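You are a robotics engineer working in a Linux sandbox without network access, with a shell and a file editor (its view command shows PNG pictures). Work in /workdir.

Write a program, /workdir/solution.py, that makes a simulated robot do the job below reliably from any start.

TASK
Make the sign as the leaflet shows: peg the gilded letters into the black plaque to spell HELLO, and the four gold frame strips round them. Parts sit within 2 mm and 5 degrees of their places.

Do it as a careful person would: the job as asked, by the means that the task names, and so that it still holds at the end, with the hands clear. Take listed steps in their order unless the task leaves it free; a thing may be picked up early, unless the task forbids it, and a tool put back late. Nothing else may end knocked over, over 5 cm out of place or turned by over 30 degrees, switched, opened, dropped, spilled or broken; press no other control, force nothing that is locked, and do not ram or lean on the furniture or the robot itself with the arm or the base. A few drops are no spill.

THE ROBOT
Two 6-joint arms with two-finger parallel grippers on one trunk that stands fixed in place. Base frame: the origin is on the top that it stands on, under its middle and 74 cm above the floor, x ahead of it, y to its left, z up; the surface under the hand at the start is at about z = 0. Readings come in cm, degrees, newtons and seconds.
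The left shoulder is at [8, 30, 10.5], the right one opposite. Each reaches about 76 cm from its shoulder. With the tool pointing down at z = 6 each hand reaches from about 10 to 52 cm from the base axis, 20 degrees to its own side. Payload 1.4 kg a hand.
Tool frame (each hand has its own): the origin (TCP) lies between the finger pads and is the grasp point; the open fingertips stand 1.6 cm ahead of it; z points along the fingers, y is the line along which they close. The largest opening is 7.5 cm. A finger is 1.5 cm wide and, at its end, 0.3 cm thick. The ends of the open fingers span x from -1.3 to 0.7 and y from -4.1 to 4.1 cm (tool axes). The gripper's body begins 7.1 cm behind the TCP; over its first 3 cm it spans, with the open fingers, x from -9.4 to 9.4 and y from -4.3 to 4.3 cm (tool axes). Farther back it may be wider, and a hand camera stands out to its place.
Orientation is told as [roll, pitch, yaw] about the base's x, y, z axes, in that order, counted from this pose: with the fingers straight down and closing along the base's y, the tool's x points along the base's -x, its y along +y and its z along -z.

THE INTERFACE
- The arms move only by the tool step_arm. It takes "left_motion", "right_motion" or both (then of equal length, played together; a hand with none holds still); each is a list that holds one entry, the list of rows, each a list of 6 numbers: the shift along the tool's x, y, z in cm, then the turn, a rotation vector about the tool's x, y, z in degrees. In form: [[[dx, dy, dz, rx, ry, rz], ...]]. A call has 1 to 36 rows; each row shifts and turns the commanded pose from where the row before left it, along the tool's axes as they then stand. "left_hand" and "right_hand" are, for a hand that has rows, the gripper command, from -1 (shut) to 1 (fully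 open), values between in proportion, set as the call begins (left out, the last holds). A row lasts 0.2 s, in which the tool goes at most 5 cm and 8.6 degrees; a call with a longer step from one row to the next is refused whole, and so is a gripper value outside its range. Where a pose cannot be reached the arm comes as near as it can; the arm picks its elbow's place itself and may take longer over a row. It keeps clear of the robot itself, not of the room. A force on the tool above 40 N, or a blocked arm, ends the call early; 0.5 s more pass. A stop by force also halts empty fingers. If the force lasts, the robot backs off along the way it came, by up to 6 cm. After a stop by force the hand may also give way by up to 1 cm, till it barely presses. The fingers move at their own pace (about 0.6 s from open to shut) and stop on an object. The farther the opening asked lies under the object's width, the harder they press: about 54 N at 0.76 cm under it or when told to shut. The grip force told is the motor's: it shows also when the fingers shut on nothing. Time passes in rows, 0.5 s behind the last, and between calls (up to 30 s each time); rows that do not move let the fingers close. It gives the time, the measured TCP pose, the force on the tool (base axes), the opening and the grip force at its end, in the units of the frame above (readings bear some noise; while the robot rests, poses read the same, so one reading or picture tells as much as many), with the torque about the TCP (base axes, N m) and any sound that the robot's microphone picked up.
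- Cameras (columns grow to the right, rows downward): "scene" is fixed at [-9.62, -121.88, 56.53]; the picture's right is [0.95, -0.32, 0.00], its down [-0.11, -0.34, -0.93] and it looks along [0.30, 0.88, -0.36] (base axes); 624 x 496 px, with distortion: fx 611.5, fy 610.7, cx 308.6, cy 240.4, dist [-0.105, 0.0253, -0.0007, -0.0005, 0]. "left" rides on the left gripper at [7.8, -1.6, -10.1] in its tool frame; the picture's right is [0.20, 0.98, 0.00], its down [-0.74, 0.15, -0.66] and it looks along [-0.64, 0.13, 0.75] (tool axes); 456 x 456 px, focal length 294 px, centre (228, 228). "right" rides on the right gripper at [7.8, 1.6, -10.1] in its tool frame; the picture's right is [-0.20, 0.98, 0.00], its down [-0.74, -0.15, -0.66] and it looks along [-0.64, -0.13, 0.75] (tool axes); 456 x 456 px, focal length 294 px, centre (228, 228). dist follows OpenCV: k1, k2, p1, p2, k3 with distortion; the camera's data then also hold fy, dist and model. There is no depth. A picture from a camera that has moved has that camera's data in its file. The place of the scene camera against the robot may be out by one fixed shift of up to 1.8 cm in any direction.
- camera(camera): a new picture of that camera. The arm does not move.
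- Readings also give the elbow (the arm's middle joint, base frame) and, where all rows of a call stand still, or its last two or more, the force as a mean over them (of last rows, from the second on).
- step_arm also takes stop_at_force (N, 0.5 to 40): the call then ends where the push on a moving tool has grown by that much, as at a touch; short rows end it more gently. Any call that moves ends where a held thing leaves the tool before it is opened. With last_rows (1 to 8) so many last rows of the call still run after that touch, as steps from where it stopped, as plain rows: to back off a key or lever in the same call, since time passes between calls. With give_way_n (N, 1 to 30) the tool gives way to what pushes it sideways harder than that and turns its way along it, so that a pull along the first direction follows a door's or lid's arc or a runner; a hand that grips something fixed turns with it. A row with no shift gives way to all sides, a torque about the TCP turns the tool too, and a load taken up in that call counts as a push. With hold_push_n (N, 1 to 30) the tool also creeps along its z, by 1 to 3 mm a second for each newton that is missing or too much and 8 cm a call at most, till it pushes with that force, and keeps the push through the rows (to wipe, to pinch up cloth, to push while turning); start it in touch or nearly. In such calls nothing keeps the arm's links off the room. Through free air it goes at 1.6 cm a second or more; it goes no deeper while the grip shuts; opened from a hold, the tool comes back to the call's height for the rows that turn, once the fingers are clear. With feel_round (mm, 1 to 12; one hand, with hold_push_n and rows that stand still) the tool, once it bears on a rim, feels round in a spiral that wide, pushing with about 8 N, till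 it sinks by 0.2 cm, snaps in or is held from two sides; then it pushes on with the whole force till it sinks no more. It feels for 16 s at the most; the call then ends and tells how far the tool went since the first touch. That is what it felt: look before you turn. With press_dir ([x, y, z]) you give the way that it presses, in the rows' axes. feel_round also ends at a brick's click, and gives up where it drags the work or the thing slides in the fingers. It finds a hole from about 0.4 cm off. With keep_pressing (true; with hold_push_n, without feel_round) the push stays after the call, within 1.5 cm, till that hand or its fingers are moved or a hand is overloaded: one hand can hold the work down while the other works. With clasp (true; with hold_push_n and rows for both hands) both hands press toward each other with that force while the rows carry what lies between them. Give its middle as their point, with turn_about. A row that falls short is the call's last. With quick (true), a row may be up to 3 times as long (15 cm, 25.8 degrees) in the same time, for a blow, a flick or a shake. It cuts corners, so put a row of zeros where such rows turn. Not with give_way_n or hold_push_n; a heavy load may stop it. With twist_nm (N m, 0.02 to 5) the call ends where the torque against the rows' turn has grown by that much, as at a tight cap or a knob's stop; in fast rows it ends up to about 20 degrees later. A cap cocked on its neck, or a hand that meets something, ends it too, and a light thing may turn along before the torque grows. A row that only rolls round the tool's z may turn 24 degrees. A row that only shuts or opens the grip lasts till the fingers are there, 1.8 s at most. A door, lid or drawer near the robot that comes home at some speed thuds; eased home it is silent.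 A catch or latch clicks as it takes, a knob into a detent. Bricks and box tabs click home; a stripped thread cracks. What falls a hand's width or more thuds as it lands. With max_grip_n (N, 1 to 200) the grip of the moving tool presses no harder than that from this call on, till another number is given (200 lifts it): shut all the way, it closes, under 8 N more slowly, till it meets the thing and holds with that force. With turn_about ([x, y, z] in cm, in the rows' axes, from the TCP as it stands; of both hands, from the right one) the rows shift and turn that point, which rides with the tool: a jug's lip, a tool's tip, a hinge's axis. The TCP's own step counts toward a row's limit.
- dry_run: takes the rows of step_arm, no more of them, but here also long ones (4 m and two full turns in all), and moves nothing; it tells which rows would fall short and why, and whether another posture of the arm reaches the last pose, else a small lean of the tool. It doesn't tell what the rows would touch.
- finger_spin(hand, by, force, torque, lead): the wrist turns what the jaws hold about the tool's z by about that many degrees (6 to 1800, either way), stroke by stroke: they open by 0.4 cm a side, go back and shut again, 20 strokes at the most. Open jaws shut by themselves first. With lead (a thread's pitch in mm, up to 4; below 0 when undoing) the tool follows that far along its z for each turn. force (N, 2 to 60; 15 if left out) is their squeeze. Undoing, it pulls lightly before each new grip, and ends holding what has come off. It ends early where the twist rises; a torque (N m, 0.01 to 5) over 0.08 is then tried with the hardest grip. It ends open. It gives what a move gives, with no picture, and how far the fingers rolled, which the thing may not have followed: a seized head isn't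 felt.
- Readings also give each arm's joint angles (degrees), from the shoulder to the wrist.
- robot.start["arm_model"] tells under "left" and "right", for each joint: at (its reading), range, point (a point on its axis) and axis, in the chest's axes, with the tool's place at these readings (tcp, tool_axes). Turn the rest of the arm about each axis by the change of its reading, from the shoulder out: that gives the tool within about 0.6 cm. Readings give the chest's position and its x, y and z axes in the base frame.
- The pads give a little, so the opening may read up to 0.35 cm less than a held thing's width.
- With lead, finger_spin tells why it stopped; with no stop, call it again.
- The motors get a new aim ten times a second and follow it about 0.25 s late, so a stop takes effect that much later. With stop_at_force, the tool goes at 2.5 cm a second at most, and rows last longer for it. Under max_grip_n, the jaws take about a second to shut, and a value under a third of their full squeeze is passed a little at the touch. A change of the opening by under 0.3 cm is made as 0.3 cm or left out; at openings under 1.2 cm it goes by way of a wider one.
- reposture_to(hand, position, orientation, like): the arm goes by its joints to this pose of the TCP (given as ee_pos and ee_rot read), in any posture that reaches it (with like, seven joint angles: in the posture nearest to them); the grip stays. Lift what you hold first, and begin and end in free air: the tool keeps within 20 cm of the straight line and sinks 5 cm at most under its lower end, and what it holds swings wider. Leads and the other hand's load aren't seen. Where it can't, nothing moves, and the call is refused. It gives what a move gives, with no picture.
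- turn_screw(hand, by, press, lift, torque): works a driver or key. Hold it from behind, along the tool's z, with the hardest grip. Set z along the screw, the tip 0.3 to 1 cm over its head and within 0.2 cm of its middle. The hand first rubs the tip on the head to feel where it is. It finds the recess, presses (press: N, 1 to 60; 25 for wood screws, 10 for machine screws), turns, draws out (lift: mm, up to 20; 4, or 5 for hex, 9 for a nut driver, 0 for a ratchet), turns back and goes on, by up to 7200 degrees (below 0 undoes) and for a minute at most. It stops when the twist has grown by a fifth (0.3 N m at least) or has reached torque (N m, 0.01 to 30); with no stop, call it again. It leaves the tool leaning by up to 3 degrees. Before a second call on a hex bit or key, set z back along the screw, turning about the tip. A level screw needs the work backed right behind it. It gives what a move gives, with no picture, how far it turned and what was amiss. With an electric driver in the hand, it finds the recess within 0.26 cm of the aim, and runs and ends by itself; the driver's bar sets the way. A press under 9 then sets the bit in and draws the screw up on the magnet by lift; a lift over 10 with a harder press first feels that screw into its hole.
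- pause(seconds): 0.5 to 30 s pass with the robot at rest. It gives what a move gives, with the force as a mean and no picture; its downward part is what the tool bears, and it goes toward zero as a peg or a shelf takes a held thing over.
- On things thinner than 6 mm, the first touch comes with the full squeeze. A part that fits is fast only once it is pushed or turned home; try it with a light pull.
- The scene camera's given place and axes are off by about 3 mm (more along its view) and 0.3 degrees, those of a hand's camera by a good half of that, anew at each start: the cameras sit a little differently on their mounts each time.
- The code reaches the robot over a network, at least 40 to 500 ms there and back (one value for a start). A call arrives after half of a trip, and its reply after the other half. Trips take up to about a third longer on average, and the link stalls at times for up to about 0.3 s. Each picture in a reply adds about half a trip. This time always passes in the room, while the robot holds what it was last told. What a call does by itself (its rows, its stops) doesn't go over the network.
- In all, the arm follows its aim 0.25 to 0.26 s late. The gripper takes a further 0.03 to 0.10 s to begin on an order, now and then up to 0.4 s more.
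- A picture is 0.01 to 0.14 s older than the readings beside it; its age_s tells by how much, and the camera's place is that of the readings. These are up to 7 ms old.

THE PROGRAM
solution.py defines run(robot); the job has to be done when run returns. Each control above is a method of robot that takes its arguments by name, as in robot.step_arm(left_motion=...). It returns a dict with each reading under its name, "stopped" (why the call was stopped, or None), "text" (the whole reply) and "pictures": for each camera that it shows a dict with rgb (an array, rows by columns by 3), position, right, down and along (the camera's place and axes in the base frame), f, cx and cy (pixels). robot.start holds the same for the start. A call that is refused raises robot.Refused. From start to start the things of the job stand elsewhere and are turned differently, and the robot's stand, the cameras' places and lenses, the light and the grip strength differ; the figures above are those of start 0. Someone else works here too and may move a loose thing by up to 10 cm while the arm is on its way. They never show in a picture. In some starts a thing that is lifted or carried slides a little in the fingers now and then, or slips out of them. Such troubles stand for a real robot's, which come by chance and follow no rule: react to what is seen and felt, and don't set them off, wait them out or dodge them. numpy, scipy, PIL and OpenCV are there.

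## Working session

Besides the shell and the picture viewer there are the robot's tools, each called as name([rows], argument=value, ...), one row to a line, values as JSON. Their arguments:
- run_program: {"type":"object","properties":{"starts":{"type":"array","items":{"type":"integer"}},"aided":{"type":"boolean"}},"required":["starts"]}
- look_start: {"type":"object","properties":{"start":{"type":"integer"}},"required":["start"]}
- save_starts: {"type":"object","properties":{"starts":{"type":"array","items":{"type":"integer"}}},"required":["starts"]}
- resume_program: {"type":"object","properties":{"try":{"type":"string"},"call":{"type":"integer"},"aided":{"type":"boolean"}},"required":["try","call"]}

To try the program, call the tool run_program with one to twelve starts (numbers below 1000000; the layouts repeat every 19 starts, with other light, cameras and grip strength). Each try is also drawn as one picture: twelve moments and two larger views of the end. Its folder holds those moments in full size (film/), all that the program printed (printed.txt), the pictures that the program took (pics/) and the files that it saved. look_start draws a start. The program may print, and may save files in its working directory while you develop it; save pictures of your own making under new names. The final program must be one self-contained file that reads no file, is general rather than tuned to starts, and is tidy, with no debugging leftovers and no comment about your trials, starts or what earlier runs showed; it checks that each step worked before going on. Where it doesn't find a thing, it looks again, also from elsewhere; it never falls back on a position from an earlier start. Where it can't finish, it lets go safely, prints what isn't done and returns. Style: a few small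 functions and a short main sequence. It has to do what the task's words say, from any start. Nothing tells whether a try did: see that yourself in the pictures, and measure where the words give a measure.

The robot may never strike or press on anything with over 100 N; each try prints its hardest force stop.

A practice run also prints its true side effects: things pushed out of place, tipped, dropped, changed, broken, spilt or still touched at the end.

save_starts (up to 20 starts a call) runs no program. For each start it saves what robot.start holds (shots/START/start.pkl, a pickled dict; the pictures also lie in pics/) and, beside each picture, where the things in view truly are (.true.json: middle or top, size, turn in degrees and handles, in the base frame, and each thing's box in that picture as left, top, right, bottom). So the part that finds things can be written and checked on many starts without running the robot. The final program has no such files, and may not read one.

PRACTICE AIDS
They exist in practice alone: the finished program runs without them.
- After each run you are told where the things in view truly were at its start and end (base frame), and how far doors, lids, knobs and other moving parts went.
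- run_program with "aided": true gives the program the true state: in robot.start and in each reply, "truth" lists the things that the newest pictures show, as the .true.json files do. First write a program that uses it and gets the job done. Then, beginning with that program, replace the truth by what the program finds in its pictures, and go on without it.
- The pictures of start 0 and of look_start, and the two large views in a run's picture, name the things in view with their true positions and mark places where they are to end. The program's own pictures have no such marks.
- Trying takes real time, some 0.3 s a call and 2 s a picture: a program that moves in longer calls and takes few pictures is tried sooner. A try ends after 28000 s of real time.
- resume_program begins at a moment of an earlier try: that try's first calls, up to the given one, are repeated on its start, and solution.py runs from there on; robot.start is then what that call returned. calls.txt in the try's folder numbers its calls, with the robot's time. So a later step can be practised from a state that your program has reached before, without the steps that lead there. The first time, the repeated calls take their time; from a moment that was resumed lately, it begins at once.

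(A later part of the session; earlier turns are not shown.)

```bash
cd /workdir && cat src/j*.py src/k*.py
```

```text
# ---------------------------------------------------------------------------------------- handling


def go_to(cell, arm, tool):
    """Brings the tool over the parts and down to a pose near them."""
    park(cell, cell.other(arm))
    travel(cell, arm, overhead(arm, tool))
    arm.sweep([arm.joints_for(tool)])


def let_go(arm, width):
    arm.load = None
    arm.open_to(width)
    withdraw(arm, -STANDOFF * arm.tool()[:3, 2])


def sight_part(cell, arm, part, T):
    """The pose of a part that is expected near T, by a picture from where the hand is."""
    view, giver = cell.view_of(arm.look(), part), cell.other(arm)
    view = giver.masked(view, part) if giver.load else view
    slack = (0.2, 0.2, 0.2, 0.3, 0.3, 0.3) if giver.load else (0.15, 0.15, 0.02, 0.2, 0.2, 1.5)
    if part.shape.colour != "gold":
        slack = (0.15, 0.15, 0.1, 1, 1, 1.5)
    fit = fit_pose(part.shape, T, [view], slack=slack)
    log('sight', untwist(shift(-T[:3, 3]) @ fit.pose @ pose(T[:3, :3].T)), fit.clarity.round(2), round(fit.showing, 2)); snap('sight', view, part.shape, fit.pose)  # DEV
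    if not sure(fit) and not giver.load:
        raise Setback(f"the {part.name} is not where it was")
    return fit.pose if sure(fit) else T


def close_in(arm, goal, width):
    """Brings the open fingers round a part, narrowing them if they meet something; returns where they get to."""
    if arm.reach(goal):
        log('  held up', untwist(inv(goal) @ arm.tool()), arm.force)  # DEV
        arm.glide(arm.tool() @ shift(-0.5 * Z))
        arm.open_to(width + RELEASE_ROOM)
        if arm.reach(goal):
            log('  held up again', untwist(inv(goal) @ arm.tool()), arm.force)  # DEV
            short = -(inv(goal) @ arm.tool())[2, 3]
            if short > 0.5:
                raise Setback("the fingers met something")
            goal = goal @ shift(-(short + 0.2) * Z)
            arm.glide(goal)
    return goal


def grasp(cell, hold, part):
    """Closes in on the part by sight and grips it."""
    arm, T = hold.arm, part.pose
    try:
        for back in (STANDOFF, 2.3):
            arm.glide(arm.attainable(T @ hold.tool @ shift(-back * Z)))
            T = sight_part(cell, arm, part, T)
        goal = close_in(arm, T @ hold.tool, hold.width)
        arm.open_to(0)
        log('gripped', hold.width, arm.width, arm.squeeze, untwist(inv(goal) @ arm.tool()), arm.force)  # DEV
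        if abs(arm.width + 0.1 - hold.width) > 0.4:
            raise Setback(f"the fingers missed the {part.name}")
    except Setback:
        let_go(arm, hold.width + GRIP_ROOM)
        raise
    arm.load, part.in_hand, part.width = part, inv(goal) @ T, arm.width
    part.pose = arm.tool() @ part.in_hand


def check_hold(cell, arm, views=None):
    """Measures how the part sits in the fingers, where it may have slid."""
    part, frame = arm.load, arm.tool() @ shift(Z)
    if arm.width < part.width - 0.6:
        arm.load = None
        raise Setback(f"the {part.name} slipped out of the fingers")
    views = views or [cell.view_of(arm.look(), part)]
    edge_on = part.shape.colour == "gold" and len(views) == 1
    slack = (0.1, 0.05, 0.02, 0.1, 0.3, 1) if edge_on else (0.3, 0.05, 0.15, 0.3, 2, 1)
    starts = part.pose @ shift(np.outer([0, -0.9, 0.9] if len(views) > 1 else [0], X))
    fits = [fit_pose(part.shape, T, views, (4, 3) + FINE, frame, slack, 0.2) for T in starts]
    if not sure(fits[0], 0.1 * (not edge_on)):
        moves = RANDOM.normal(0, 1, (2000, 6)) * (0.2 if edge_on else 0.7, 0, 0.3, 0, 70 / part.shape.length, 0)
        poses = frame @ twist(moves) @ inv(frame) @ part.pose
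        scores = rough_scores(part.shape, poses, views, [view.votes(part.shape.colour) for view in views])
        fits += [fit_pose(part.shape, T, views, WIDE, frame, slack, 0.2) for T in poses[np.argsort(-scores)[:6]]]
    fit = max(fits, key=lambda fit: fit.clarity * min(fit.samples / 25, 1) + fit.showing / 5 + 0.015 * (fit is fits[0]))
    log('  in hand', untwist(inv(frame) @ fit.pose @ inv(part.pose) @ frame), fit.clarity.round(2), round(fit.showing, 2)); [snap(f'hand{k}', v, part.shape, fit.pose) for k, v in enumerate(views)]  # DEV
    if not sure(fit):
        put_down(cell, arm)
        raise Setback(f"it is not clear how the {part.name} sits in the fingers")
    part.pose, part.in_hand = fit.pose, inv(arm.tool()) @ fit.pose


def pick(cell, hold, part):
    arm = hold.arm
    arm.open_to(hold.width + GRIP_ROOM)
    go_to(cell, arm, arm.attainable(part.pose @ hold.tool @ shift(-STANDOFF * Z)))
    grasp(cell, hold, part)
    part.seat = None
    rise(cell, arm)
    check_hold(cell, arm)


def push_out(cell, hold, part, slide):
    """Pushes a part over the ground with the shut fingertips."""
    arm = hold.arm
    arm.open_to(0)
    go_to(cell, arm, over(part.pose @ hold.tool, LIFT))
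    if not arm.reach(sight_part(cell, arm, part, part.pose) @ hold.tool):
        arm.glide(shift(slide + 0.5 * unit(slide)) @ arm.tool(), 0.4, stop_at_force=14)
    log('  pushed along', at(arm.tool(), 0 * Z) - at(part.pose @ hold.tool, 0 * Z), arm.force); snap('slid', arm.look(), part.shape, shift(slide) @ part.pose)  # DEV
    withdraw(arm, LIFT * Z - 0.3 * unit(slide))


def hand_over(cell, giving, taking, T):
    giver, taker, part = giving.arm, taking.arm, giving.arm.load
    park(cell, taker)
    travel(cell, giver, giver.joints_for(T @ giving.tool))
    check_hold(cell, giver)
    if hands_gap(giving._replace(tool=inv(part.in_hand)), taking) < 0.25:
        return
    taker.open_to(taking.width + GRIP_ROOM)
    travel(cell, taker, taker.joints_for(part.pose @ taking.tool @ shift(-STANDOFF * Z)))
    try:
        grasp(cell, taking, part)
    except Setback:
        put_down(cell, giver)
        raise
    let_go(giver, giving.width + GRIP_ROOM)
    park(cell, giver)
    check_hold(cell, taker)


def put_down(cell, arm, taking=None):
    """Lays what the hand holds on a free spot of the table, as flat as can be and within reach of the taking hold."""
    part = arm.load
    skin = apply(part.in_hand, part.shape.skin[::2])
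    load = np.vstack([skin, hand_points(arm.side, OPEN, 3)])
    leans = grid(span(-40, 40, 5), span(-55, 55, 5), [0])
    turns = rot(leans) @ FINGERS_DOWN
    depths = -(turns[:, 2] @ load.T).min(1)
    best = np.argmin(depths + turns[:, 2] @ at(part.in_hand, part.shape.middle) + norm(leans, axis=1) / 150)
    places = grid(span(14, 50, 2), arm.side * span(-8, 52, 4), [depths[best] + 1.5])
    tools = pose(rot(np.c_[0:360:20] * Z) @ turns[best], places[:, None]).reshape(-1, 4, 4)
    margins = joint_margin(solve_joints(arm.side, tools))
    if taking:
        margins = np.minimum(margins, joint_margin(solve_joints(taking.arm.side, tools @ part.in_hand @ taking.tool)))
    tools, margins = tools[margins > 6], margins[margins > 6]
    costs = norm(at(tools @ part.in_hand, part.shape.middle) - 19 * X, axis=1) + 30 / (margins - 5)
    for tool in tools[np.argsort(costs)]:
        points = apply(tool, load)
        if (boxes_distance(apply(tool, skin) - 1.5 * Z, cell.board, BOARD).min() > 2
                and cell.ground_distance(points - 1.4 * Z).min() > 0 and cell.tall_distance(points).min() > 3
                and all(other.distance(points - Z).min() > 2 for other in cell.parts if other is not part)
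                and cell.air_gap(arm, arm.joints_for(tool[None]), alone=True, headroom=-3)[0] > 2):
            go_to(cell, arm, tool)
            arm.glide(over(tool, -1.8), 0.3, stop_at_force=8)
            log('  laid', untwist(part.pose), arm.force)  # DEV
            return let_go(arm, part.width + GRIP_ROOM)
    raise Setback("there is no free spot on the table")


# ----------------------------------------------------------------------------------------- pegging

HOVER = PEG_LENGTH + 0.3


def fit_plaque(cell, view, part, guess, reach):
    """Fits the plaque to a view, by its edges, its holes and the other parts in it."""
    shape = sign_shape([other for other in cell.parts if other is not part])
    view, guess = view.without(part.hulls() if part else [], 4), level(guess)
    frame = shift(view.on_level(view.centre - (0, 100), PLAQUE_TOP))
    shifts, heights = grid(*[span(-reach, reach, 0.07)] * 2, [0]), span(-0.55 * reach, 0.55 * reach, 0.2)
    starts = [best_shift(shape, over(guess, height), view, shifts) for height in heights]
    fits = [fit_pose(shape, T, [view], FINE, frame, (0.2, 0.2, 0.06, 0.2, 0.2, 0.5)) for T in starts]
    fit = fits[np.argmax([fit.clarity for fit in fits] - 0.15 * np.abs(heights))]  # DEV
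    log('  sign', untwist(inv(frame) @ fit.pose @ inv(cell.plaque) @ frame), fit.clarity.round(2), round(fit.evidence), reach, [float(f.clarity.round(2)) for f in fits], '' if fit is fits[len(fits) // 2] else f'OTHER {untwist(inv(frame) @ fits[len(fits) // 2].pose @ inv(cell.plaque) @ frame)[:3]}'); snap('sign', view, shape, fit.pose, frame[:3, 3] if part is None else at(part.pose, 0 * Z))  # DEV
    return fits[np.argmax([fit.clarity for fit in fits] - 0.15 * np.abs(heights))]


def anchor(cell, view, part, guess, reach=0.7):
    """The plaque's pose as this view has it."""
    fit = fit_plaque(cell, view, part, guess, reach)
    if fit.clarity < 0.3:
        raise Setback("the plaque is not where it was")
    return fit.pose


def anchored(cell, view, part=None):
    """The view, with its camera placed so that the plaque shows where it is known to be."""
    view.camera = cell.plaque @ inv(anchor(cell, view, part, cell.plaque)) @ view.camera
    return view


def peg_misses(part, seat):
    """How far each peg of a part is from where that pose has it, along the pose's axes."""
    return apply(inv(seat) @ part.pose, part.shape.pegs) - part.shape.pegs


def post_helper(cell, arm, seat):
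    """Has the other arm watch a strip's seat from the side; returns the plaque's pose as that arm has it."""
    part = arm.load
    rows = apply(cell.plaque @ over(seat, 1), sections(part.shape))
    with contextlib.suppress(Setback):
        view = look_at(cell, min(rows, key=lambda row: row[0, 1] * arm.side), [], [cell.other(arm)])
        return anchor(cell, view, part, cell.plaque, 0.3)


def sight_work(cell, arm, plaque, helper):
    """Measures the held part over the plaque, from the side too if the other arm helps; returns the plaque's pose."""
    part, other, views = arm.load, cell.other(arm), [arm.look()]
    plaque = anchor(cell, views[0], part, plaque)
    if helper is not None:
        other.read(max(arm.reply, other.reply, key=lambda reply: reply["t"]))
        side = other.look()
        stayed, moved = (fit_plaque(cell, side.without(arm.hulls()), part, helper, reach) for reach in (0, 0.35))
        side.camera = plaque @ inv((moved if moved.clarity > stayed.clarity + 0.04 else stayed).pose) @ side.camera
        views.append(arm.masked(side, part))
    check_hold(cell, arm, [cell.view_of(view, part) for view in views])
    return plaque


def line_up(cell, arm, seat, plaque, helper):
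    """Steers the part by sight to just over its holes; returns the plaque's pose as the arm has it."""
    part, aim = arm.load, plaque
    outward = 0.35 * (part.name == "short strip") * (plaque @ seat)[:3, 1]
    for tolerance in (0.08, 0.1, 0.12, 0.15):
        arm.ease_down(aim @ over(seat, HOVER) @ inv(part.in_hand), outward)
        plaque = sight_work(cell, arm, aim, helper)
        aim, misses = between(aim, plaque, 2)[0], peg_misses(part, plaque @ over(seat, HOVER))
        log('line up', misses.ravel(), arm.force)  # DEV
        if norm(misses * (1, 1, 0.3), axis=1).max() < tolerance:
            break
    return plaque


def jog(arm, home):
    """Loosens the grip on a strip, nudges it inward and outward so that its pegs drop in, and grips it again."""
    part, local = arm.load, inv(home) @ arm.tool()
    tool = home @ shift((0, -at(local, Z)[1], 0.55 - apply(local, finger_points(arm.width))[:, 2].min())) @ local
    guess = between(part.pose, home, 2)[0]
    arm.open_to(part.width + 0.1 + RELEASE_ROOM)
    for swing in (-0.65, 0.55, 0):
        arm.glide(shift(swing * home[:3, 1]) @ tool, 0.12)
    arm.open_to(0)
    part.pose, part.in_hand = guess, inv(arm.tool()) @ guess


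def sink(cell, arm, seat, plaque, helper):
    """Lowers the pegs into their holes, helping them where they just miss; returns whether they are in."""
    part = arm.load
    arm.glide(over(arm.tool(), -0.2 - peg_misses(part, plaque @ seat)[:, 2].mean()), 0.3, stop_at_force=10)
    for attempt in range(3):
        if helper is not None:
            plaque = sight_work(cell, arm, plaque, helper)
        heights = peg_misses(part, plaque @ seat)[:, 2]
        log('  at', peg_misses(part, plaque @ seat).ravel(), arm.force)  # DEV
        jogged = attempt > 0 and helper is not None
        sunk = heights.max() < (0.5 if jogged else 0.35)
        if sunk or attempt == 2 or jogged and heights.min() > 0.58:
            return sunk
        if helper is not None:
            jog(arm, plaque @ seat)
        else:
            arm.play([arm.command], hold_push_n=8, feel_round=4, press_dir=(-arm.tool()[2, :3]).tolist())


def pegged(cell, part):
    """Whether a peg of the part seems to be in a hole."""
    tips = apply(inv(cell.plaque) @ part.pose, part.shape.pegs)
    return (norm(tips[:, None] - HOLES + 0.5 * Z, axis=2) < 0.7).any()


def unpeg(cell, arm):
    """Lifts the held part off the plaque. If its pegs jam and take the plaque along, it is put back and let go."""
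    part, start = arm.load, arm.tool()
    before = fit_plaque(cell, arm.look(), part, cell.plaque, 0.7)
    arm.glide(over(start, 2), 0.5)
    if fit_plaque(cell, arm.look(), part, cell.plaque, 0.7).clarity < 0.7 * before.clarity:
        arm.glide(start, 0.3, stop_at_force=15)
        let_go(arm, part.width + GRIP_ROOM)
        raise Setback(f"the plaque comes up with the {part.name}")


def peg_in(cell, arm, seat):
    """Pegs the held part into its seat, pushes it home and lets go. The other arm watches a strip from the side."""
    part = arm.load
    go_to(cell, arm, cell.plaque @ over(seat, 2 * HOVER) @ inv(part.in_hand))
    helper = post_helper(cell, arm, seat) if part.shape.colour == "gold" else None
    plaque = cell.plaque
    for _ in range(3):
        plaque = line_up(cell, arm, seat, sight_work(cell, arm, plaque, helper), helper)
        if sink(cell, arm, seat, plaque, helper):
            park(cell, cell.other(arm))
            arm.glide(over(arm.tool(), -0.8), 0.2, stop_at_force=15)
            log('  pushed', peg_misses(part, plaque @ seat).ravel(), arm.force)  # DEV
            arm.play([arm.joints])
            part.pose = cell.plaque @ seat
            return let_go(arm, part.width + 0.1 + RELEASE_ROOM)
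        unpeg(cell, arm)
    park(cell, cell.other(arm))
    raise Setback(f"the pegs of the {part.name} do not find their holes")


def is_home(cell, part, seat, views):
    """Whether the views show the part flat on the plaque, pegs in their holes: neither raised nor upside down."""
    def fit_from(T, slack=(0.01, 0.01, 0.1, 0.05, 1, 0.05)):
        return fit_pose(part.shape, seat @ T, views, (3,) + FINE, seat, slack, 0.1)

    seat, views = cell.plaque @ seat, [cell.view_of(view, part) for view in views]
    home = fit_from(pose())
    fits = home, fit_from(shift(0.4 * Z)), fit_from(shift(PEG_LENGTH * Z), (0.2, 0.2, 0.1, 2, 2, 2))
    raised = [fit for fit in fits if apply(inv(seat) @ fit.pose, part.shape.pegs)[:, 2].max() > 0.28 - PEG_LENGTH]
    flipped = [fit_from(pose(rot(180 * axis), THICK * Z)) for axis in (X, Y)]
    log('seated', part.name, *[f'{(apply(inv(seat) @ fit.pose, part.shape.pegs) - part.shape.pegs)[:, 2]} {fit.clarity:.2f} {fit.showing:.2f};' for fit in fits], 'flip', round((home.evidence - max(fit.evidence for fit in flipped)) / len(views), 1))  # DEV
    [snap(f'seated{k}', v, part.shape, home.pose) for k, v in enumerate(views)]  # DEV
    return (sure(home, 0.1) and all(fit.clarity < home.clarity for fit in raised)
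            and all(fit.evidence < home.evidence for fit in flipped))


def check_seated(cell, part, seat, views, arms):
    """Adds views from the side to those of a part that has been pegged in, and gives it its seat if it is home."""
    part.seat = None
    for _ in range(2):
        for row in apply(cell.plaque @ seat, sections(part.shape)):
            views = views + [anchored(cell, look_at(cell, row, views, arms), part)]
        if is_home(cell, part, seat, views):
            part.seat = seat
            return
    raise Setback(f"the {part.name} is not home")
# --------------------------------------------------------------------------------------------- job

PATIENCE = 6
# Besides setbacks: what the arithmetic may raise on pictures that show nothing of what is expected.
TROUBLES = (Setback, ValueError, IndexError, cv2.error)


def loose(cell, name):
    return [part for part in cell.parts if part.name == name and part.seat is None]


def open_seats(cell):
    taken = [part.seat[:3, 3] for part in cell.parts if part.seat is not None]
    return [(name, seat) for name, seat in SEATS if all(norm(seat[:3, 3] - place) > 1 for place in taken)]


def holder(cell):
    return next((arm for arm in cell.arms if arm.load), None)


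def make_room(cell, parts, seat):
    """Pushes one of these parts, which no hand can grip, into the open, if that can be done."""
    cell.in_work = None
    for part in parts:
        hold, slide = plan_push(cell, part, seat)
        if hold:
            cell.in_work = part
            return push_out(cell, hold, part, slide)


def fetch(cell, name, seat):
    """Picks up the loose part of that name that is best to use, leaving its twin a way to the other seat."""
    for _ in range(2):
        if cell.missing():
            survey(cell)
    parts, options = loose(cell, name), []
    later = [other for kind, other in open_seats(cell)[1:] if kind == name]
    for part in parts:
        way = plan_pick(cell, part, seat)
        rest = [plan_pick(cell, twin, other).cost for twin in parts if twin is not part for other in later]
        in_the_way = PLAQUE.distance(apply(inv(cell.plaque), apply(part.pose, part.shape.skin)) * (1, 1, 0)).min() <= 0
        options += [(way.cost + min(sum(rest), 100) - 200 * in_the_way, way.hold, part)] if way.hold else []
    if not options:
        make_room(cell, parts, seat)
        raise Setback(f"no {name} is in sight and free to be gripped")
    _, hold, cell.in_work = min(options, key=lambda option: option[0])
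    log('chosen', name, hold.arm.name, round(_, 1), untwist(hold.tool), hold.width, 'part', untwist(cell.in_work.pose))  # DEV
    pick(cell, hold, cell.in_work)


def install(cell, name, seat):
    """Takes a part of that name to the seat, from hand to hand if need be, pegs it in and checks it."""
    for _ in range(6):
        if holder(cell) is None:
            fetch(cell, name, seat)
        arm, part = holder(cell), cell.in_work
        way = plan(cell, part, seat, [Hold(arm, inv(part.in_hand), part.width + 0.1, 0)])
        if way.seat is not None:
            checkpoint(cell, 'peg')  # DEV
            peg_in(cell, arm, way.seat)
            return check_seated(cell, part, way.seat, [anchored(cell, arm.look(), part)], [arm, cell.other(arm)])
        if way.meeting is not None:
            log('handover', way.taking.arm.name, untwist(way.taking.tool), way.taking.width, untwist(way.meeting), hands_gap(way.hold, way.taking))  # DEV
            checkpoint(cell, 'hand')  # DEV
            hand_over(cell, way.hold, way.taking, way.meeting)
        else:
            checkpoint(cell, 'relay')  # DEV
            put_down(cell, arm, way.taking)
            regroup(cell)
    raise Setback(f"there is no way to the seat with the {name}")


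def check_sign(cell):
    """Looks over the finished sign, and more closely at any part that may have come out again."""
    views = []
    for x in (-10, 10, 0):
        views.append(anchored(cell, look_at(cell, apply(cell.plaque, grid([x - 5, x + 5], [-4, 4], [0])), views)))
    for part in cell.parts:
        if part.seat is not None and not is_home(cell, part, part.seat, views):
            cell.in_work = part
            check_seated(cell, part, part.seat, views[-1:], None)


def regroup(cell):
    """Gets the hands clear and, unless one still holds the part in work, looks for it."""
    for arm in sorted(cell.arms, key=lambda arm: -arm.tool()[2, 3]):
        arm.play([arm.command])
        if arm.load and arm.width < arm.load.width - 0.6:
            arm.load = None
        if arm.load:
            rise(cell, arm)
        else:
            park(cell, arm)
    if holder(cell) is None:
        middle = cell.in_work and cell.in_work.pose[:2, 3]
        cell.forget(lambda part: middle is None or norm(part.pose[:2, 3] - middle) < 12)
        if middle is not None:
            survey(cell, middle, 14)


def make_sign(cell):
    """Does whatever is left to do."""
    if cell.board is None:
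        calibrate(cell)
        checkpoint(cell, 'calibrated')  # DEV
    while open_seats(cell):
        checkpoint(cell, open_seats(cell)[0][0])  # DEV
        install(cell, *open_seats(cell)[0])
    checkpoint(cell, 'done')  # DEV
    check_sign(cell)


def stand_clear(cell):
    for arm in cell.arms:
        with contextlib.suppress(*TROUBLES):
            if arm.load:
                put_down(cell, arm)
        with contextlib.suppress(*TROUBLES):
            park(cell, arm)


def run(robot):
    cell, finished = Cell(robot), False
    while not finished and cell.patience_used() < PATIENCE and cell.setbacks.total() < 3 * PATIENCE:
        try:
            if cell.setbacks:
                regroup(cell)
            make_sign(cell)
            finished = True
        except TROUBLES as setback:
            log('SETBACK', setback, '' if isinstance(setback, Setback) else traceback.format_exc()); print(_T[1], end=' ')  # DEV
            print("Setback:", setback)
            cell.setbacks[len(SEATS) - len(open_seats(cell))] += 1
    stand_clear(cell)
    left = [f"pegging in the {name}" for name, _ in open_seats(cell)] + ["the last check of the sign"]
    print("The sign is made." if finished else "Not done: " + ", ".join(left))
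```

```bash
cd /workdir && cat src/h*.py src/f*.py
```

```text
# ------------------------------------------------------------------------------------------ survey

TURNS = orientations(20)
# The printed letters along the leaflet's lower row, as strokes: to the left of its middle, and up the sheet.
PRINTS = [((19, 4.6), (19.6, 7)), ((16.7, 6), (15.9, 8.5)), ((2.5, 6.4), (-2.1, 5.4)), ((-5.7, 8.1), (-10.2, 7.2)),
          ((-13.5, 6.9), (-18.5, 6.7))]


def scan(cell, arm, spots):
    """Pictures that between them show these spots of the table."""
    views = []
    park(cell, cell.other(arm))
    while len(spots):
        target = spots[norm(spots - arm.tool()[:3, 3], axis=1).argmax()]
        near = spots[norm(spots - target, axis=1) < 25].mean(0)
        options, sights = map(np.vstack, zip(*(viewpoints(arm, [aim], 31) for aim in (target, near))))
        seen = in_sight(arm.tool(options) @ arm.camera(), spots)
        gain = seen @ np.exp(-norm(spots - target, axis=1) / 30)
        try:
            views.append(look_from(cell, arm, options, np.maximum(angle(sights, -Z) - 25, 0) - 2 * gain))
            spots = spots[~in_sight(views[-1].camera, spots)]
        except Setback:
            pass
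        spots = spots[norm(spots - target, axis=1) > 1]
    return views


def sample(views, colour, points, blur):
    """For each view the colour's strength at the points, and whether the view shows them."""
    for view in views:
        pixels = view.project(points)
        ahead = (points - view.camera[:3, 3]) @ view.camera[:3, 2] > 8
        yield lookup(cv2.GaussianBlur(view.maps[colour], (0, 0), blur), pixels), lookup(view.free, pixels) * ahead


def find_leaflet(cell, views):
    """The pose of the leaflet's foot, from the row of printed letters near it."""
    prints = np.vstack([np.linspace((0, *a), (0, *b), 3) for a, b in PRINTS])
    best = np.array([24.0, 0, 0])
    for step, reach, blur in ((0.8, (9, 14, 4), 6), (0.2, (4, 4, 4), 3)):
        trials = best + grid(*[np.arange(-k, k + 1) for k in reach]) * step * (1, 1, 2.5)
        stands = pose(rot((90 + trials[:, 2:]) * Z), trials[:, [1, 0, 2]] * (1, 1, 0) - PLAQUE_TOP * Z)
        stands = cell.plaque @ stands @ pose(rot(LEAFLET_LEAN * Y))
        strength, shown = np.moveaxis(list(sample(views, "magenta", apply(stands, prints), blur)), 1, 0)
        scores = ((np.minimum(strength, 0.4) * shown).sum(0) / (shown.sum(0) + 0.5)).mean(1)
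        best = trials[scores.argmax()]
    return stands[scores.argmax()] if scores.max() > 0.15 else None


def top_view(cell, views, colour):
    """A map of the table's loose things of that colour, and the place of each of its cells."""
    places = grid(np.arange(0, 60, 0.4), np.arange(-66, 66, 0.4), [2]).reshape(150, -1, 3)
    total = weights = 1e-6
    for view, (strength, shown) in zip(views, sample(views, colour, places, 1)):
        clear = np.ones_like(view.free)
        if cell.leaflet is not None:
            sheet = [grid([0], (y, y + 7), (z, z + 3)) for y in range(-21, 21, 7) for z in range(3, 30, 3)]
            view.paint(clear, apply(cell.leaflet, sheet), 0)
        for part in cell.parts:
            view.paint(clear, part.hulls(), 0, 4)
        pixels = view.project(places)
        weight = shown * lookup(clear * (1 - 0.9 * view.glare), pixels) * unit(view.camera[:3, 3] - places)[..., 2] ** 6
        total, weights = total + strength * weight, weights + weight
    return np.float32(total / (weights + 0.01)), places


def bar(length, width, turn):
    """A filter that averages a map over a bar turned by that angle."""
    reach = np.arange(-int(length / 0.8) - 1, int(length / 0.8) + 2) * 0.4
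    local = grid(reach, reach, [0]) @ rot(turn * Z)
    inside = ramp(-box_distance(local, (-length / 2, -width / 2, -1), (length / 2, width / 2, 1)), -0.2, 0.2)
    return inside.reshape(len(reach), -1) / inside.sum()


def leads(cell, views):
    """Where unknown parts seem to lie: the names they may have, and a rough pose."""
    found = []
    for colour, kinds in (("magenta", [("HELO", 3, 3, 0.15)]), ("gold", [(["long strip"], 28, 0.8, 0.55),
                                                                       (["short strip"], 9.5, 0.8, 0.45)])):
        image, places = top_view(cell, views, colour)
        for names, length, width, least in kinds:
            turns = np.arange(0, 180, 2 if length > 3 else 180)
            filters = [bar(length, width, turn) for turn in turns]
            for _ in range(8):
                matches = np.array([cv2.filter2D(image, -1, kernel) for kernel in filters])
                best = np.unravel_index(matches.argmax(), matches.shape)
                if matches[best] < least:
                    break
                T = pose(rot(turns[best[0]] * Z), places[best[1:]])
                found.append((names, T))
                half = np.array([length, width, 1]) / 2
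                image[box_distance(apply(inv(T), places), -half, half) < (1.2 if length > 3 else 2.2)] = 0
    return found


def strip_guesses(shape, T, views):
    """A strip near a rough pose, on each of its faces and either way round."""
    moves = RANDOM.normal(0, 1, (1000, 6)) * (0.7, 0.6, 0.7, 0, 130 / shape.length, 50 / shape.length)
    best = search(shape, T @ twist(moves) @ shift(-shape.middle), views, 1, (0, 1, 1))[0]
    across = unit(np.cross(Z, best[:3, 0]))
    axis = pose(np.transpose([best[:3, 0], across, np.cross(best[:3, 0], across)]), at(best, shape.middle))
    return flips(shape, axis @ shift(-shape.middle))


def letter_guesses(shape, T, views):
    """The likeliest poses of a letter near a rough place."""
    places = T[:3, 3] + grid(span(-2.5, 2.5, 0.3), span(-2.5, 2.5, 0.3), span(-1.3, 2.5, 0.3))
    maps = [cv2.GaussianBlur(view.votes(shape.colour) + 0.42, (0, 0), 16) for view in views]
    votes = sum(np.log(lookup(image, view.project(places))) for view, image in zip(views, maps))
    return search(shape, pose(TURNS, places[votes.argmax()]) @ shift(-shape.patches.mean(0)), views, 4, (1, 1, 1))


def flips(shape, T):
    """The poses in which the part fills much the same box as in this one."""
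    rolls = rot(np.c_[0:360:90 if shape.colour == "gold" else 180] * X)
    turns = pose(np.vstack([rolls, rot(180 * Z) @ rolls])[:len(rolls) * (3 - len(shape.twins))])
    return T @ shift(shape.middle) @ turns @ shift(-shape.middle)


def trial(cell, name, T, views):
    """Fits the named part from that pose, and scores the fit by the pictures and by how it rests on the ground."""
    shape = SHAPES[name]
    slack = (1, 0.5, 0.5, 1, 10, 10) if shape.colour == "gold" else (1, 1, 1, 30, 30, 30)
    fit = fit_pose(shape, fit_pose(shape, T, views, frame=T @ shift(shape.middle), slack=slack).pose, views, FINE)
    skin = apply(fit.pose, shape.skin)
    adrift = min(abs(cell.ground_distance(points).min()) for points in (skin, skin[shape.skin[:, 2] > -0.01]))
    sunk = -min(skin[:, 2].min(), boxes_distance(skin, cell.board, BOARD[:1]).min())
    return fit.evidence - len(views) * np.clip((adrift - 0.3, sunk - 0.3), 0, 0.5) @ (4, 10), name, fit


def recognise(cell, names, T, views):
    """The unlike fits of the named parts near a rough pose, as (score, name, fit), the best first."""
    guesses = strip_guesses if "strip" in names[0] else letter_guesses
    found = [trial(cell, name, start, views) for name in names for start in guesses(SHAPES[name], T, views)]
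    found.sort(key=lambda entry: -entry[0])
    for rank in (0, 1):
        box = found[rank][2].pose
        found += [trial(cell, name, start, views) for name in names for start in flips(SHAPES[name], box)]
    found.sort(key=lambda entry: -entry[0])
    kinds = [[entry for entry in found if entry[1] == name] for name in names]
    best = [kind[k] for name, kind in zip(names, kinds)
            for k in unlike(SHAPES[name], np.array([fit.pose for _, _, fit in kind]), 2)]
    return sorted(best, key=lambda entry: -entry[0])


def look_at(cell, points, earlier, arms=None):
    """A picture of the points from a side that the earlier views were not taken from, across a row of them."""
    middle, row = np.mean(points, 0), unit(points[-1] - points[0])
    seen = [middle - view.camera[:3, 3] for view in earlier if in_sight(view.camera, middle[None])[0]]
    region = (np.array(points)[:, None] + grid([-2, 2], [-2, 2], [-1, 1])).reshape(-1, 3)
    arms = arms or sorted(cell.arms, key=lambda arm: abs(middle[1] - 30 * arm.side))
    for arm in arms:
        other = cell.other(arm)
        options, sights = map(np.vstack, zip(*(viewpoints(arm, region, distance) for distance in (19, 24, 30))))
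        if len(options):
            if not other.load:
                park(cell, other)
            novelty = np.min([np.full(len(sights), 55)] + [angle(sights, way) for way in seen], 0)
            hidden = np.mean([(other.distance(point - sights[:, None] * np.c_[3:21:3]) < 0.5).any(1)
                              for point in points], 0)
            distance = norm((arm.tool(options) @ arm.camera())[:, :3, 3] - middle, axis=1)
            askew = (angle(sights, -Z) - 38) ** 2 / 25 + 40 * (sights @ row) ** 2
            with contextlib.suppress(Setback):
                view = look_from(cell, arm, options, askew - novelty + 100 * hidden + 2 * distance)
                return view.without(other.hulls())
    raise Setback("there is no place to look from")


def sections(shape):
    """Rows of points on a part, each to be seen in one picture: all of a small part, each end of a long one."""
    reach = max(shape.length / 2 - 3, 0)
    rows = [(-reach - 2, 4 - reach), (reach - 4, reach + 2)] if reach > 5 else [(-reach, reach)]
    return np.multiply.outer(rows, X)


def inspect(cell, names, T):
    """Looks at a thing from several sides till it is clear what it is and how it lies."""
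    rows, views = apply(T, sections(SHAPES[names[0]])), []
    for count in (4 - len(rows), 1, 2):
        for points in np.repeat(rows, count, 0):
            views.append(cell.view_of(look_at(cell, points, views)))
        (score, name, fit), *others = recognise(cell, names, T, views)
        log('inspect', name, untwist(fit.pose), round(score), [(n[:2], round(s)) for s, n, _ in others[:2]], fit.clarity.round(2), round(fit.showing, 2))  # DEV
        if fit.showing < 0.3:
            return None
        lead = 0.7 if "strip" in name else 2
        if sure(fit, 0.07) and all(rival < score - lead * len(views) for rival, _, _ in others):
            break
    for k, view in enumerate(views): snap(f'inspect{k}', view, SHAPES[name], fit.pose, rows[k * len(rows) // 4 % len(rows)].mean(0))  # DEV
    return Part(name, fit.pose) if sure(fit) else None


def survey(cell, middle=(30, 0), reach=100):
    """Finds and measures the missing parts within that reach of a point of the table."""
    spots, views = grid(span(10, 56, 4), span(-56, 56, 4), [2]), []
    spots = spots[norm(spots[:, :2] - middle, axis=1) < reach]
    for arm in cell.arms[::-1]:
        mine = (spots[:, 1] * arm.side >= 0) & (norm(spots[:, :2] - (6, 30 * arm.side), axis=1) > 8)
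        views += scan(cell, arm, spots[mine]) if mine.any() else []
    if cell.leaflet is None and reach >= 100:
        cell.leaflet = find_leaflet(cell, views)
    for names, T in leads(cell, views):
        with contextlib.suppress(Setback):
            part = set(names) & set(cell.missing()) and inspect(cell, names, T)
            if part and all(other.distance(apply(part.pose, part.shape.patches)).min() > -0.4 for other in cell.parts):
                cell.parts.append(part)
    surplus = collections.Counter(part.name for part in cell.parts) - KIT
    cell.forget(lambda part: part.name in surplus)


# -------------------------------------------------------------------------------------------- room

LOOKS = orientations(8)
HEADROOM, LIFT = 7.0, 3.0
# The project board with its blocks and rails, in the frame of the plaque where it first lies.
BOARD = [((-36, -7.4, -3), (36, 18.6, -1.3)), ((-34, -3, -3), (-20.8, 13.5, -0.3)),
         ((19.5, -3.9, -3), (25.5, 3.1, -0.3)), ((-8.4, 9, -3), (-7.6, 17, -0.3)), ((7.6, 9, -3), (8.4, 17, -0.3)),
         ((21, 7.25, -3), (30, 8.15, -0.3)), ((21, 14.25, -3), (30, 15.15, -0.3))]
LEAFLET = ((0, -21.5, 0), (20, 21.5, 31))
LEAFLET_LEAN = 29
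TRUNK = [((-5, -5, 0), (5, 5, 10)), ((-30, -2.5, 0), (2.5, 2.5, 24)), ((-30, -2.5, 0), (-2, 2.5, 90))]


def boxes_distance(points, T, boxes):
    local = apply(inv(T), points.reshape(-1, 3)).astype(np.float32)
    return np.min([box_distance(local, *box) for box in boxes], 0).reshape(points.shape[:-1])


class Cell:
    """The two arms and what is known of the things round them."""

    def __init__(self, robot):
        self.arms = [Arm(robot, "left", 1), Arm(robot, "right", -1)]
        self.plaque = self.board = self.leaflet = self.in_work = None
        self.parts, self.setbacks = [], collections.Counter()

    def other(self, arm):
        return self.arms[arm is self.arms[0]]

    def missing(self):
        """The names of the parts whose whereabouts are not known."""
        return KIT - collections.Counter(part.name for part in self.parts)

    def forget(self, in_doubt):
        """Drops what is known of the loose parts that are in doubt."""
        self.parts = [part for part in self.parts if part.seat is not None or not in_doubt(part)]

    def patience_used(self):
        """The number of setbacks at the present stage of the job."""
        return self.setbacks[sum(part.seat is not None for part in self.parts)]

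    def whim(self, count=None):
        """Random costs, so that a plan that has failed is not made again and again."""
        return RANDOM.uniform(0, min(3 * self.patience_used(), 9), count)

    def tall_distance(self, points):
        """How far points are from the trunk and the leaflet, or from where the latter may stand."""
        trunk = boxes_distance(points, pose(), TRUNK)
        if self.leaflet is None:
            return np.minimum(trunk, 0.9 * (44 + 0.5 * points[..., 2] - points[..., 0]))
        return np.minimum(trunk, boxes_distance(points, self.leaflet, [LEAFLET]))

    def ground_distance(self, points):
        return np.minimum(np.minimum(points[..., 2], boxes_distance(points, self.board, BOARD)),
                          boxes_distance(points, self.plaque, [((-15, -5.6, -3), (15, 5.6, 0))]))

    def air_gap(self, arm, q, alone=False, headroom=HEADROOM, width=None):
        """The clearance of the arm and its load on their way over the parts, at each joint position.

        `alone` supposes that the other arm gets out of the way.
        """
        points = arm.points(width)
        centres, radii = arm_balls(arm.side, q + arm.errors[6:12])
        points = np.concatenate([apply(arm.tool(q), points), centres[:, 5:]], 1)
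        gaps = np.minimum(self.tall_distance(points), points[..., 2] - headroom + 2)
        shoulder = box_distance(points - (6, -30 * arm.side, 0), (-4, -4, 0), (4, 4, 25))
        gaps = np.minimum(gaps, shoulder if alone else self.other(arm).distance(points) - 1)
        gaps[:, 5 - len(radii):] -= radii[5:]
        own = norm(points[:, :5 - len(radii), None] - centres[:, None, :6], axis=3) - radii[:6]
        return np.minimum(np.minimum(gaps.min(1), own.min((1, 2))), joint_margin(q))

    def finger_room(self, arm, tool, width, part):
        """The room that the hand has to spare among the things on the table, other than that part."""
        local = np.vstack([hand_points(arm.side, width), finger_points(width) - 1.5 * Z])
        points = apply(tool, local)
        gaps = [self.ground_distance(points)] + [other.distance(points) - 0.1 for other in self.parts
                                                 if other is not part and norm(other.pose[:3, 3] - tool[:3, 3]) < 30]
        return (np.min(gaps, 0) - 0.07 * (1.5 - local[:, 2])).min()

    def view_of(self, view, part=None):
        """The view without the known parts that stand in front of this one, or without all of them."""
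        eye = view.camera[:3, 3]
        reach = part.distance(eye[None]) + 1 if part else np.inf
        return view.without([hull for other in self.parts if other is not part and other.distance(eye[None]) < reach
                             for hull in other.hulls()])


def overhead(arm, tool):
    """The joints for the tool raised till the hand and its load clear the parts, leaning where it has to."""
    q = within_limits(arm.joints_for(over(tool, np.arange(0, 20, 0.5)[:, None])), 2, SPARE)
    return q[np.argmax(apply(arm.tool(q), arm.points())[..., 2].min(1) > HEADROOM)]


def withdraw(arm, way):
    """Moves the tool straight that way, then up clear of the parts."""
    clear = arm.attainable(shift(way) @ arm.tool())
    arm.glide(clear, 1.2)
    arm.sweep([overhead(arm, clear)])


def rise(cell, arm):
    """Lifts a hand that is down among the parts."""
    if arm.load and pegged(cell, arm.load):
        unpeg(cell, arm)
    if apply(arm.tool(), arm.points())[:, 2].min() < HEADROOM - 1.5:
        withdraw(arm, LIFT * Z)


def route(cell, arm, goal):
    """The corners of a free way to a joint position, or None."""
    start = arm.joints
    need = min(2, cell.air_gap(arm, np.array([start, goal])).min() - 0.3)

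    def free(a, b):
        path = np.linspace(a, b, int(np.abs(b - a).max() / 4) + 3)
        return all(cell.air_gap(arm, part).min() > need for part in (path[2::5], path))

    if free(start, goal):
        return [goal]
    reached = [[[start]], [[goal]]]
    backed = arm.joints_for(arm.tool(np.array([goal, start]))[:, None] @ shift(np.c_[[-6, -12]] * Z)).reshape(-1, 6)
    strays = start + (goal - start) * RANDOM.uniform(size=(200, 1)) + RANDOM.normal(0, np.c_[10:50:0.2], (200, 6))
    for via in within_limits(np.vstack([strays[:8], backed, strays[8:]]), 4, SPARE):
        if cell.air_gap(arm, via[None])[0] < 2:
            continue
        links = [next((way + [via] for way in ways[:7] if free(way[-1], via)), None) for ways in reached]
        if all(links):
            return links[0][1:] + links[1][-2::-1]
        for ways, link in zip(reached, links):
            ways += [link] if link else []


def travel(cell, arm, goal):
    rise(cell, arm)
    corners = route(cell, arm, goal)
    if corners is None:
        raise Setback("there is no free way for the arm")
    stopped = arm.sweep(corners)
    if stopped:
        raise Setback(stopped)


def park(cell, arm):
    """Takes the hand out to its own side, clear of the work."""
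    goal = arm.joints_for(pose(rot(60 * arm.side * Z) @ rot(-25 * Y) @ FINGERS_DOWN, (17, 49 * arm.side, 22)))
    if np.abs(goal - arm.joints).max() > 8:
        travel(cell, arm, goal)


def in_sight(cameras, points):
    """Which points each camera would show beyond its fingers."""
    x, y, z = np.moveaxis(apply(inv(cameras), points), -1, 0)
    return (np.abs(x) < 0.72 * z) & (y > -0.73 * z) & (y < -0.17 * z) & (z < 52)


def viewpoints(arm, points, distance):
    """Joint positions from which the camera has all the points in sight, and its way of looking from each."""
    camera = arm.camera()
    ray = camera[:3, :3] @ unit(np.array([0, -0.43, 1]))
    turns = rot(RANDOM.normal(0, 20, 3)) @ LOOKS
    turns = turns[turns[:, 2] @ ray < -0.45]
    aims = camera[:3, 3] + ray * distance * RANDOM.uniform(1, 1.2, (len(turns), 1))
    tools = pose(turns, np.mean(points, 0) - (turns @ aims[..., None])[..., 0])
    keep = in_sight(tools @ camera, points).all(1) & (joint_margin(solve_joints(arm.side, tools)) > 0)
    q = arm.joints_for(tools[keep])
    roomy = joint_margin(q, SPARE) > 4
    return q[roomy], (turns[keep] @ ray)[roomy]


def look_from(cell, arm, options, costs):
    """Takes a picture from the cheapest of the joint positions that the arm can get to."""
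    rise(cell, arm)
    order = np.argsort(costs + 0.1 * np.abs(options - arm.joints).max(1))
    for k in range(0, len(order), 20):
        batch = options[order[k:k + 20]]
        for q in batch[cell.air_gap(arm, batch) > 2][:2]:
            corners = route(cell, arm, q)
            if corners and not arm.sweep(corners):
                return arm.look()
    raise Setback("there is no place to look from")
```

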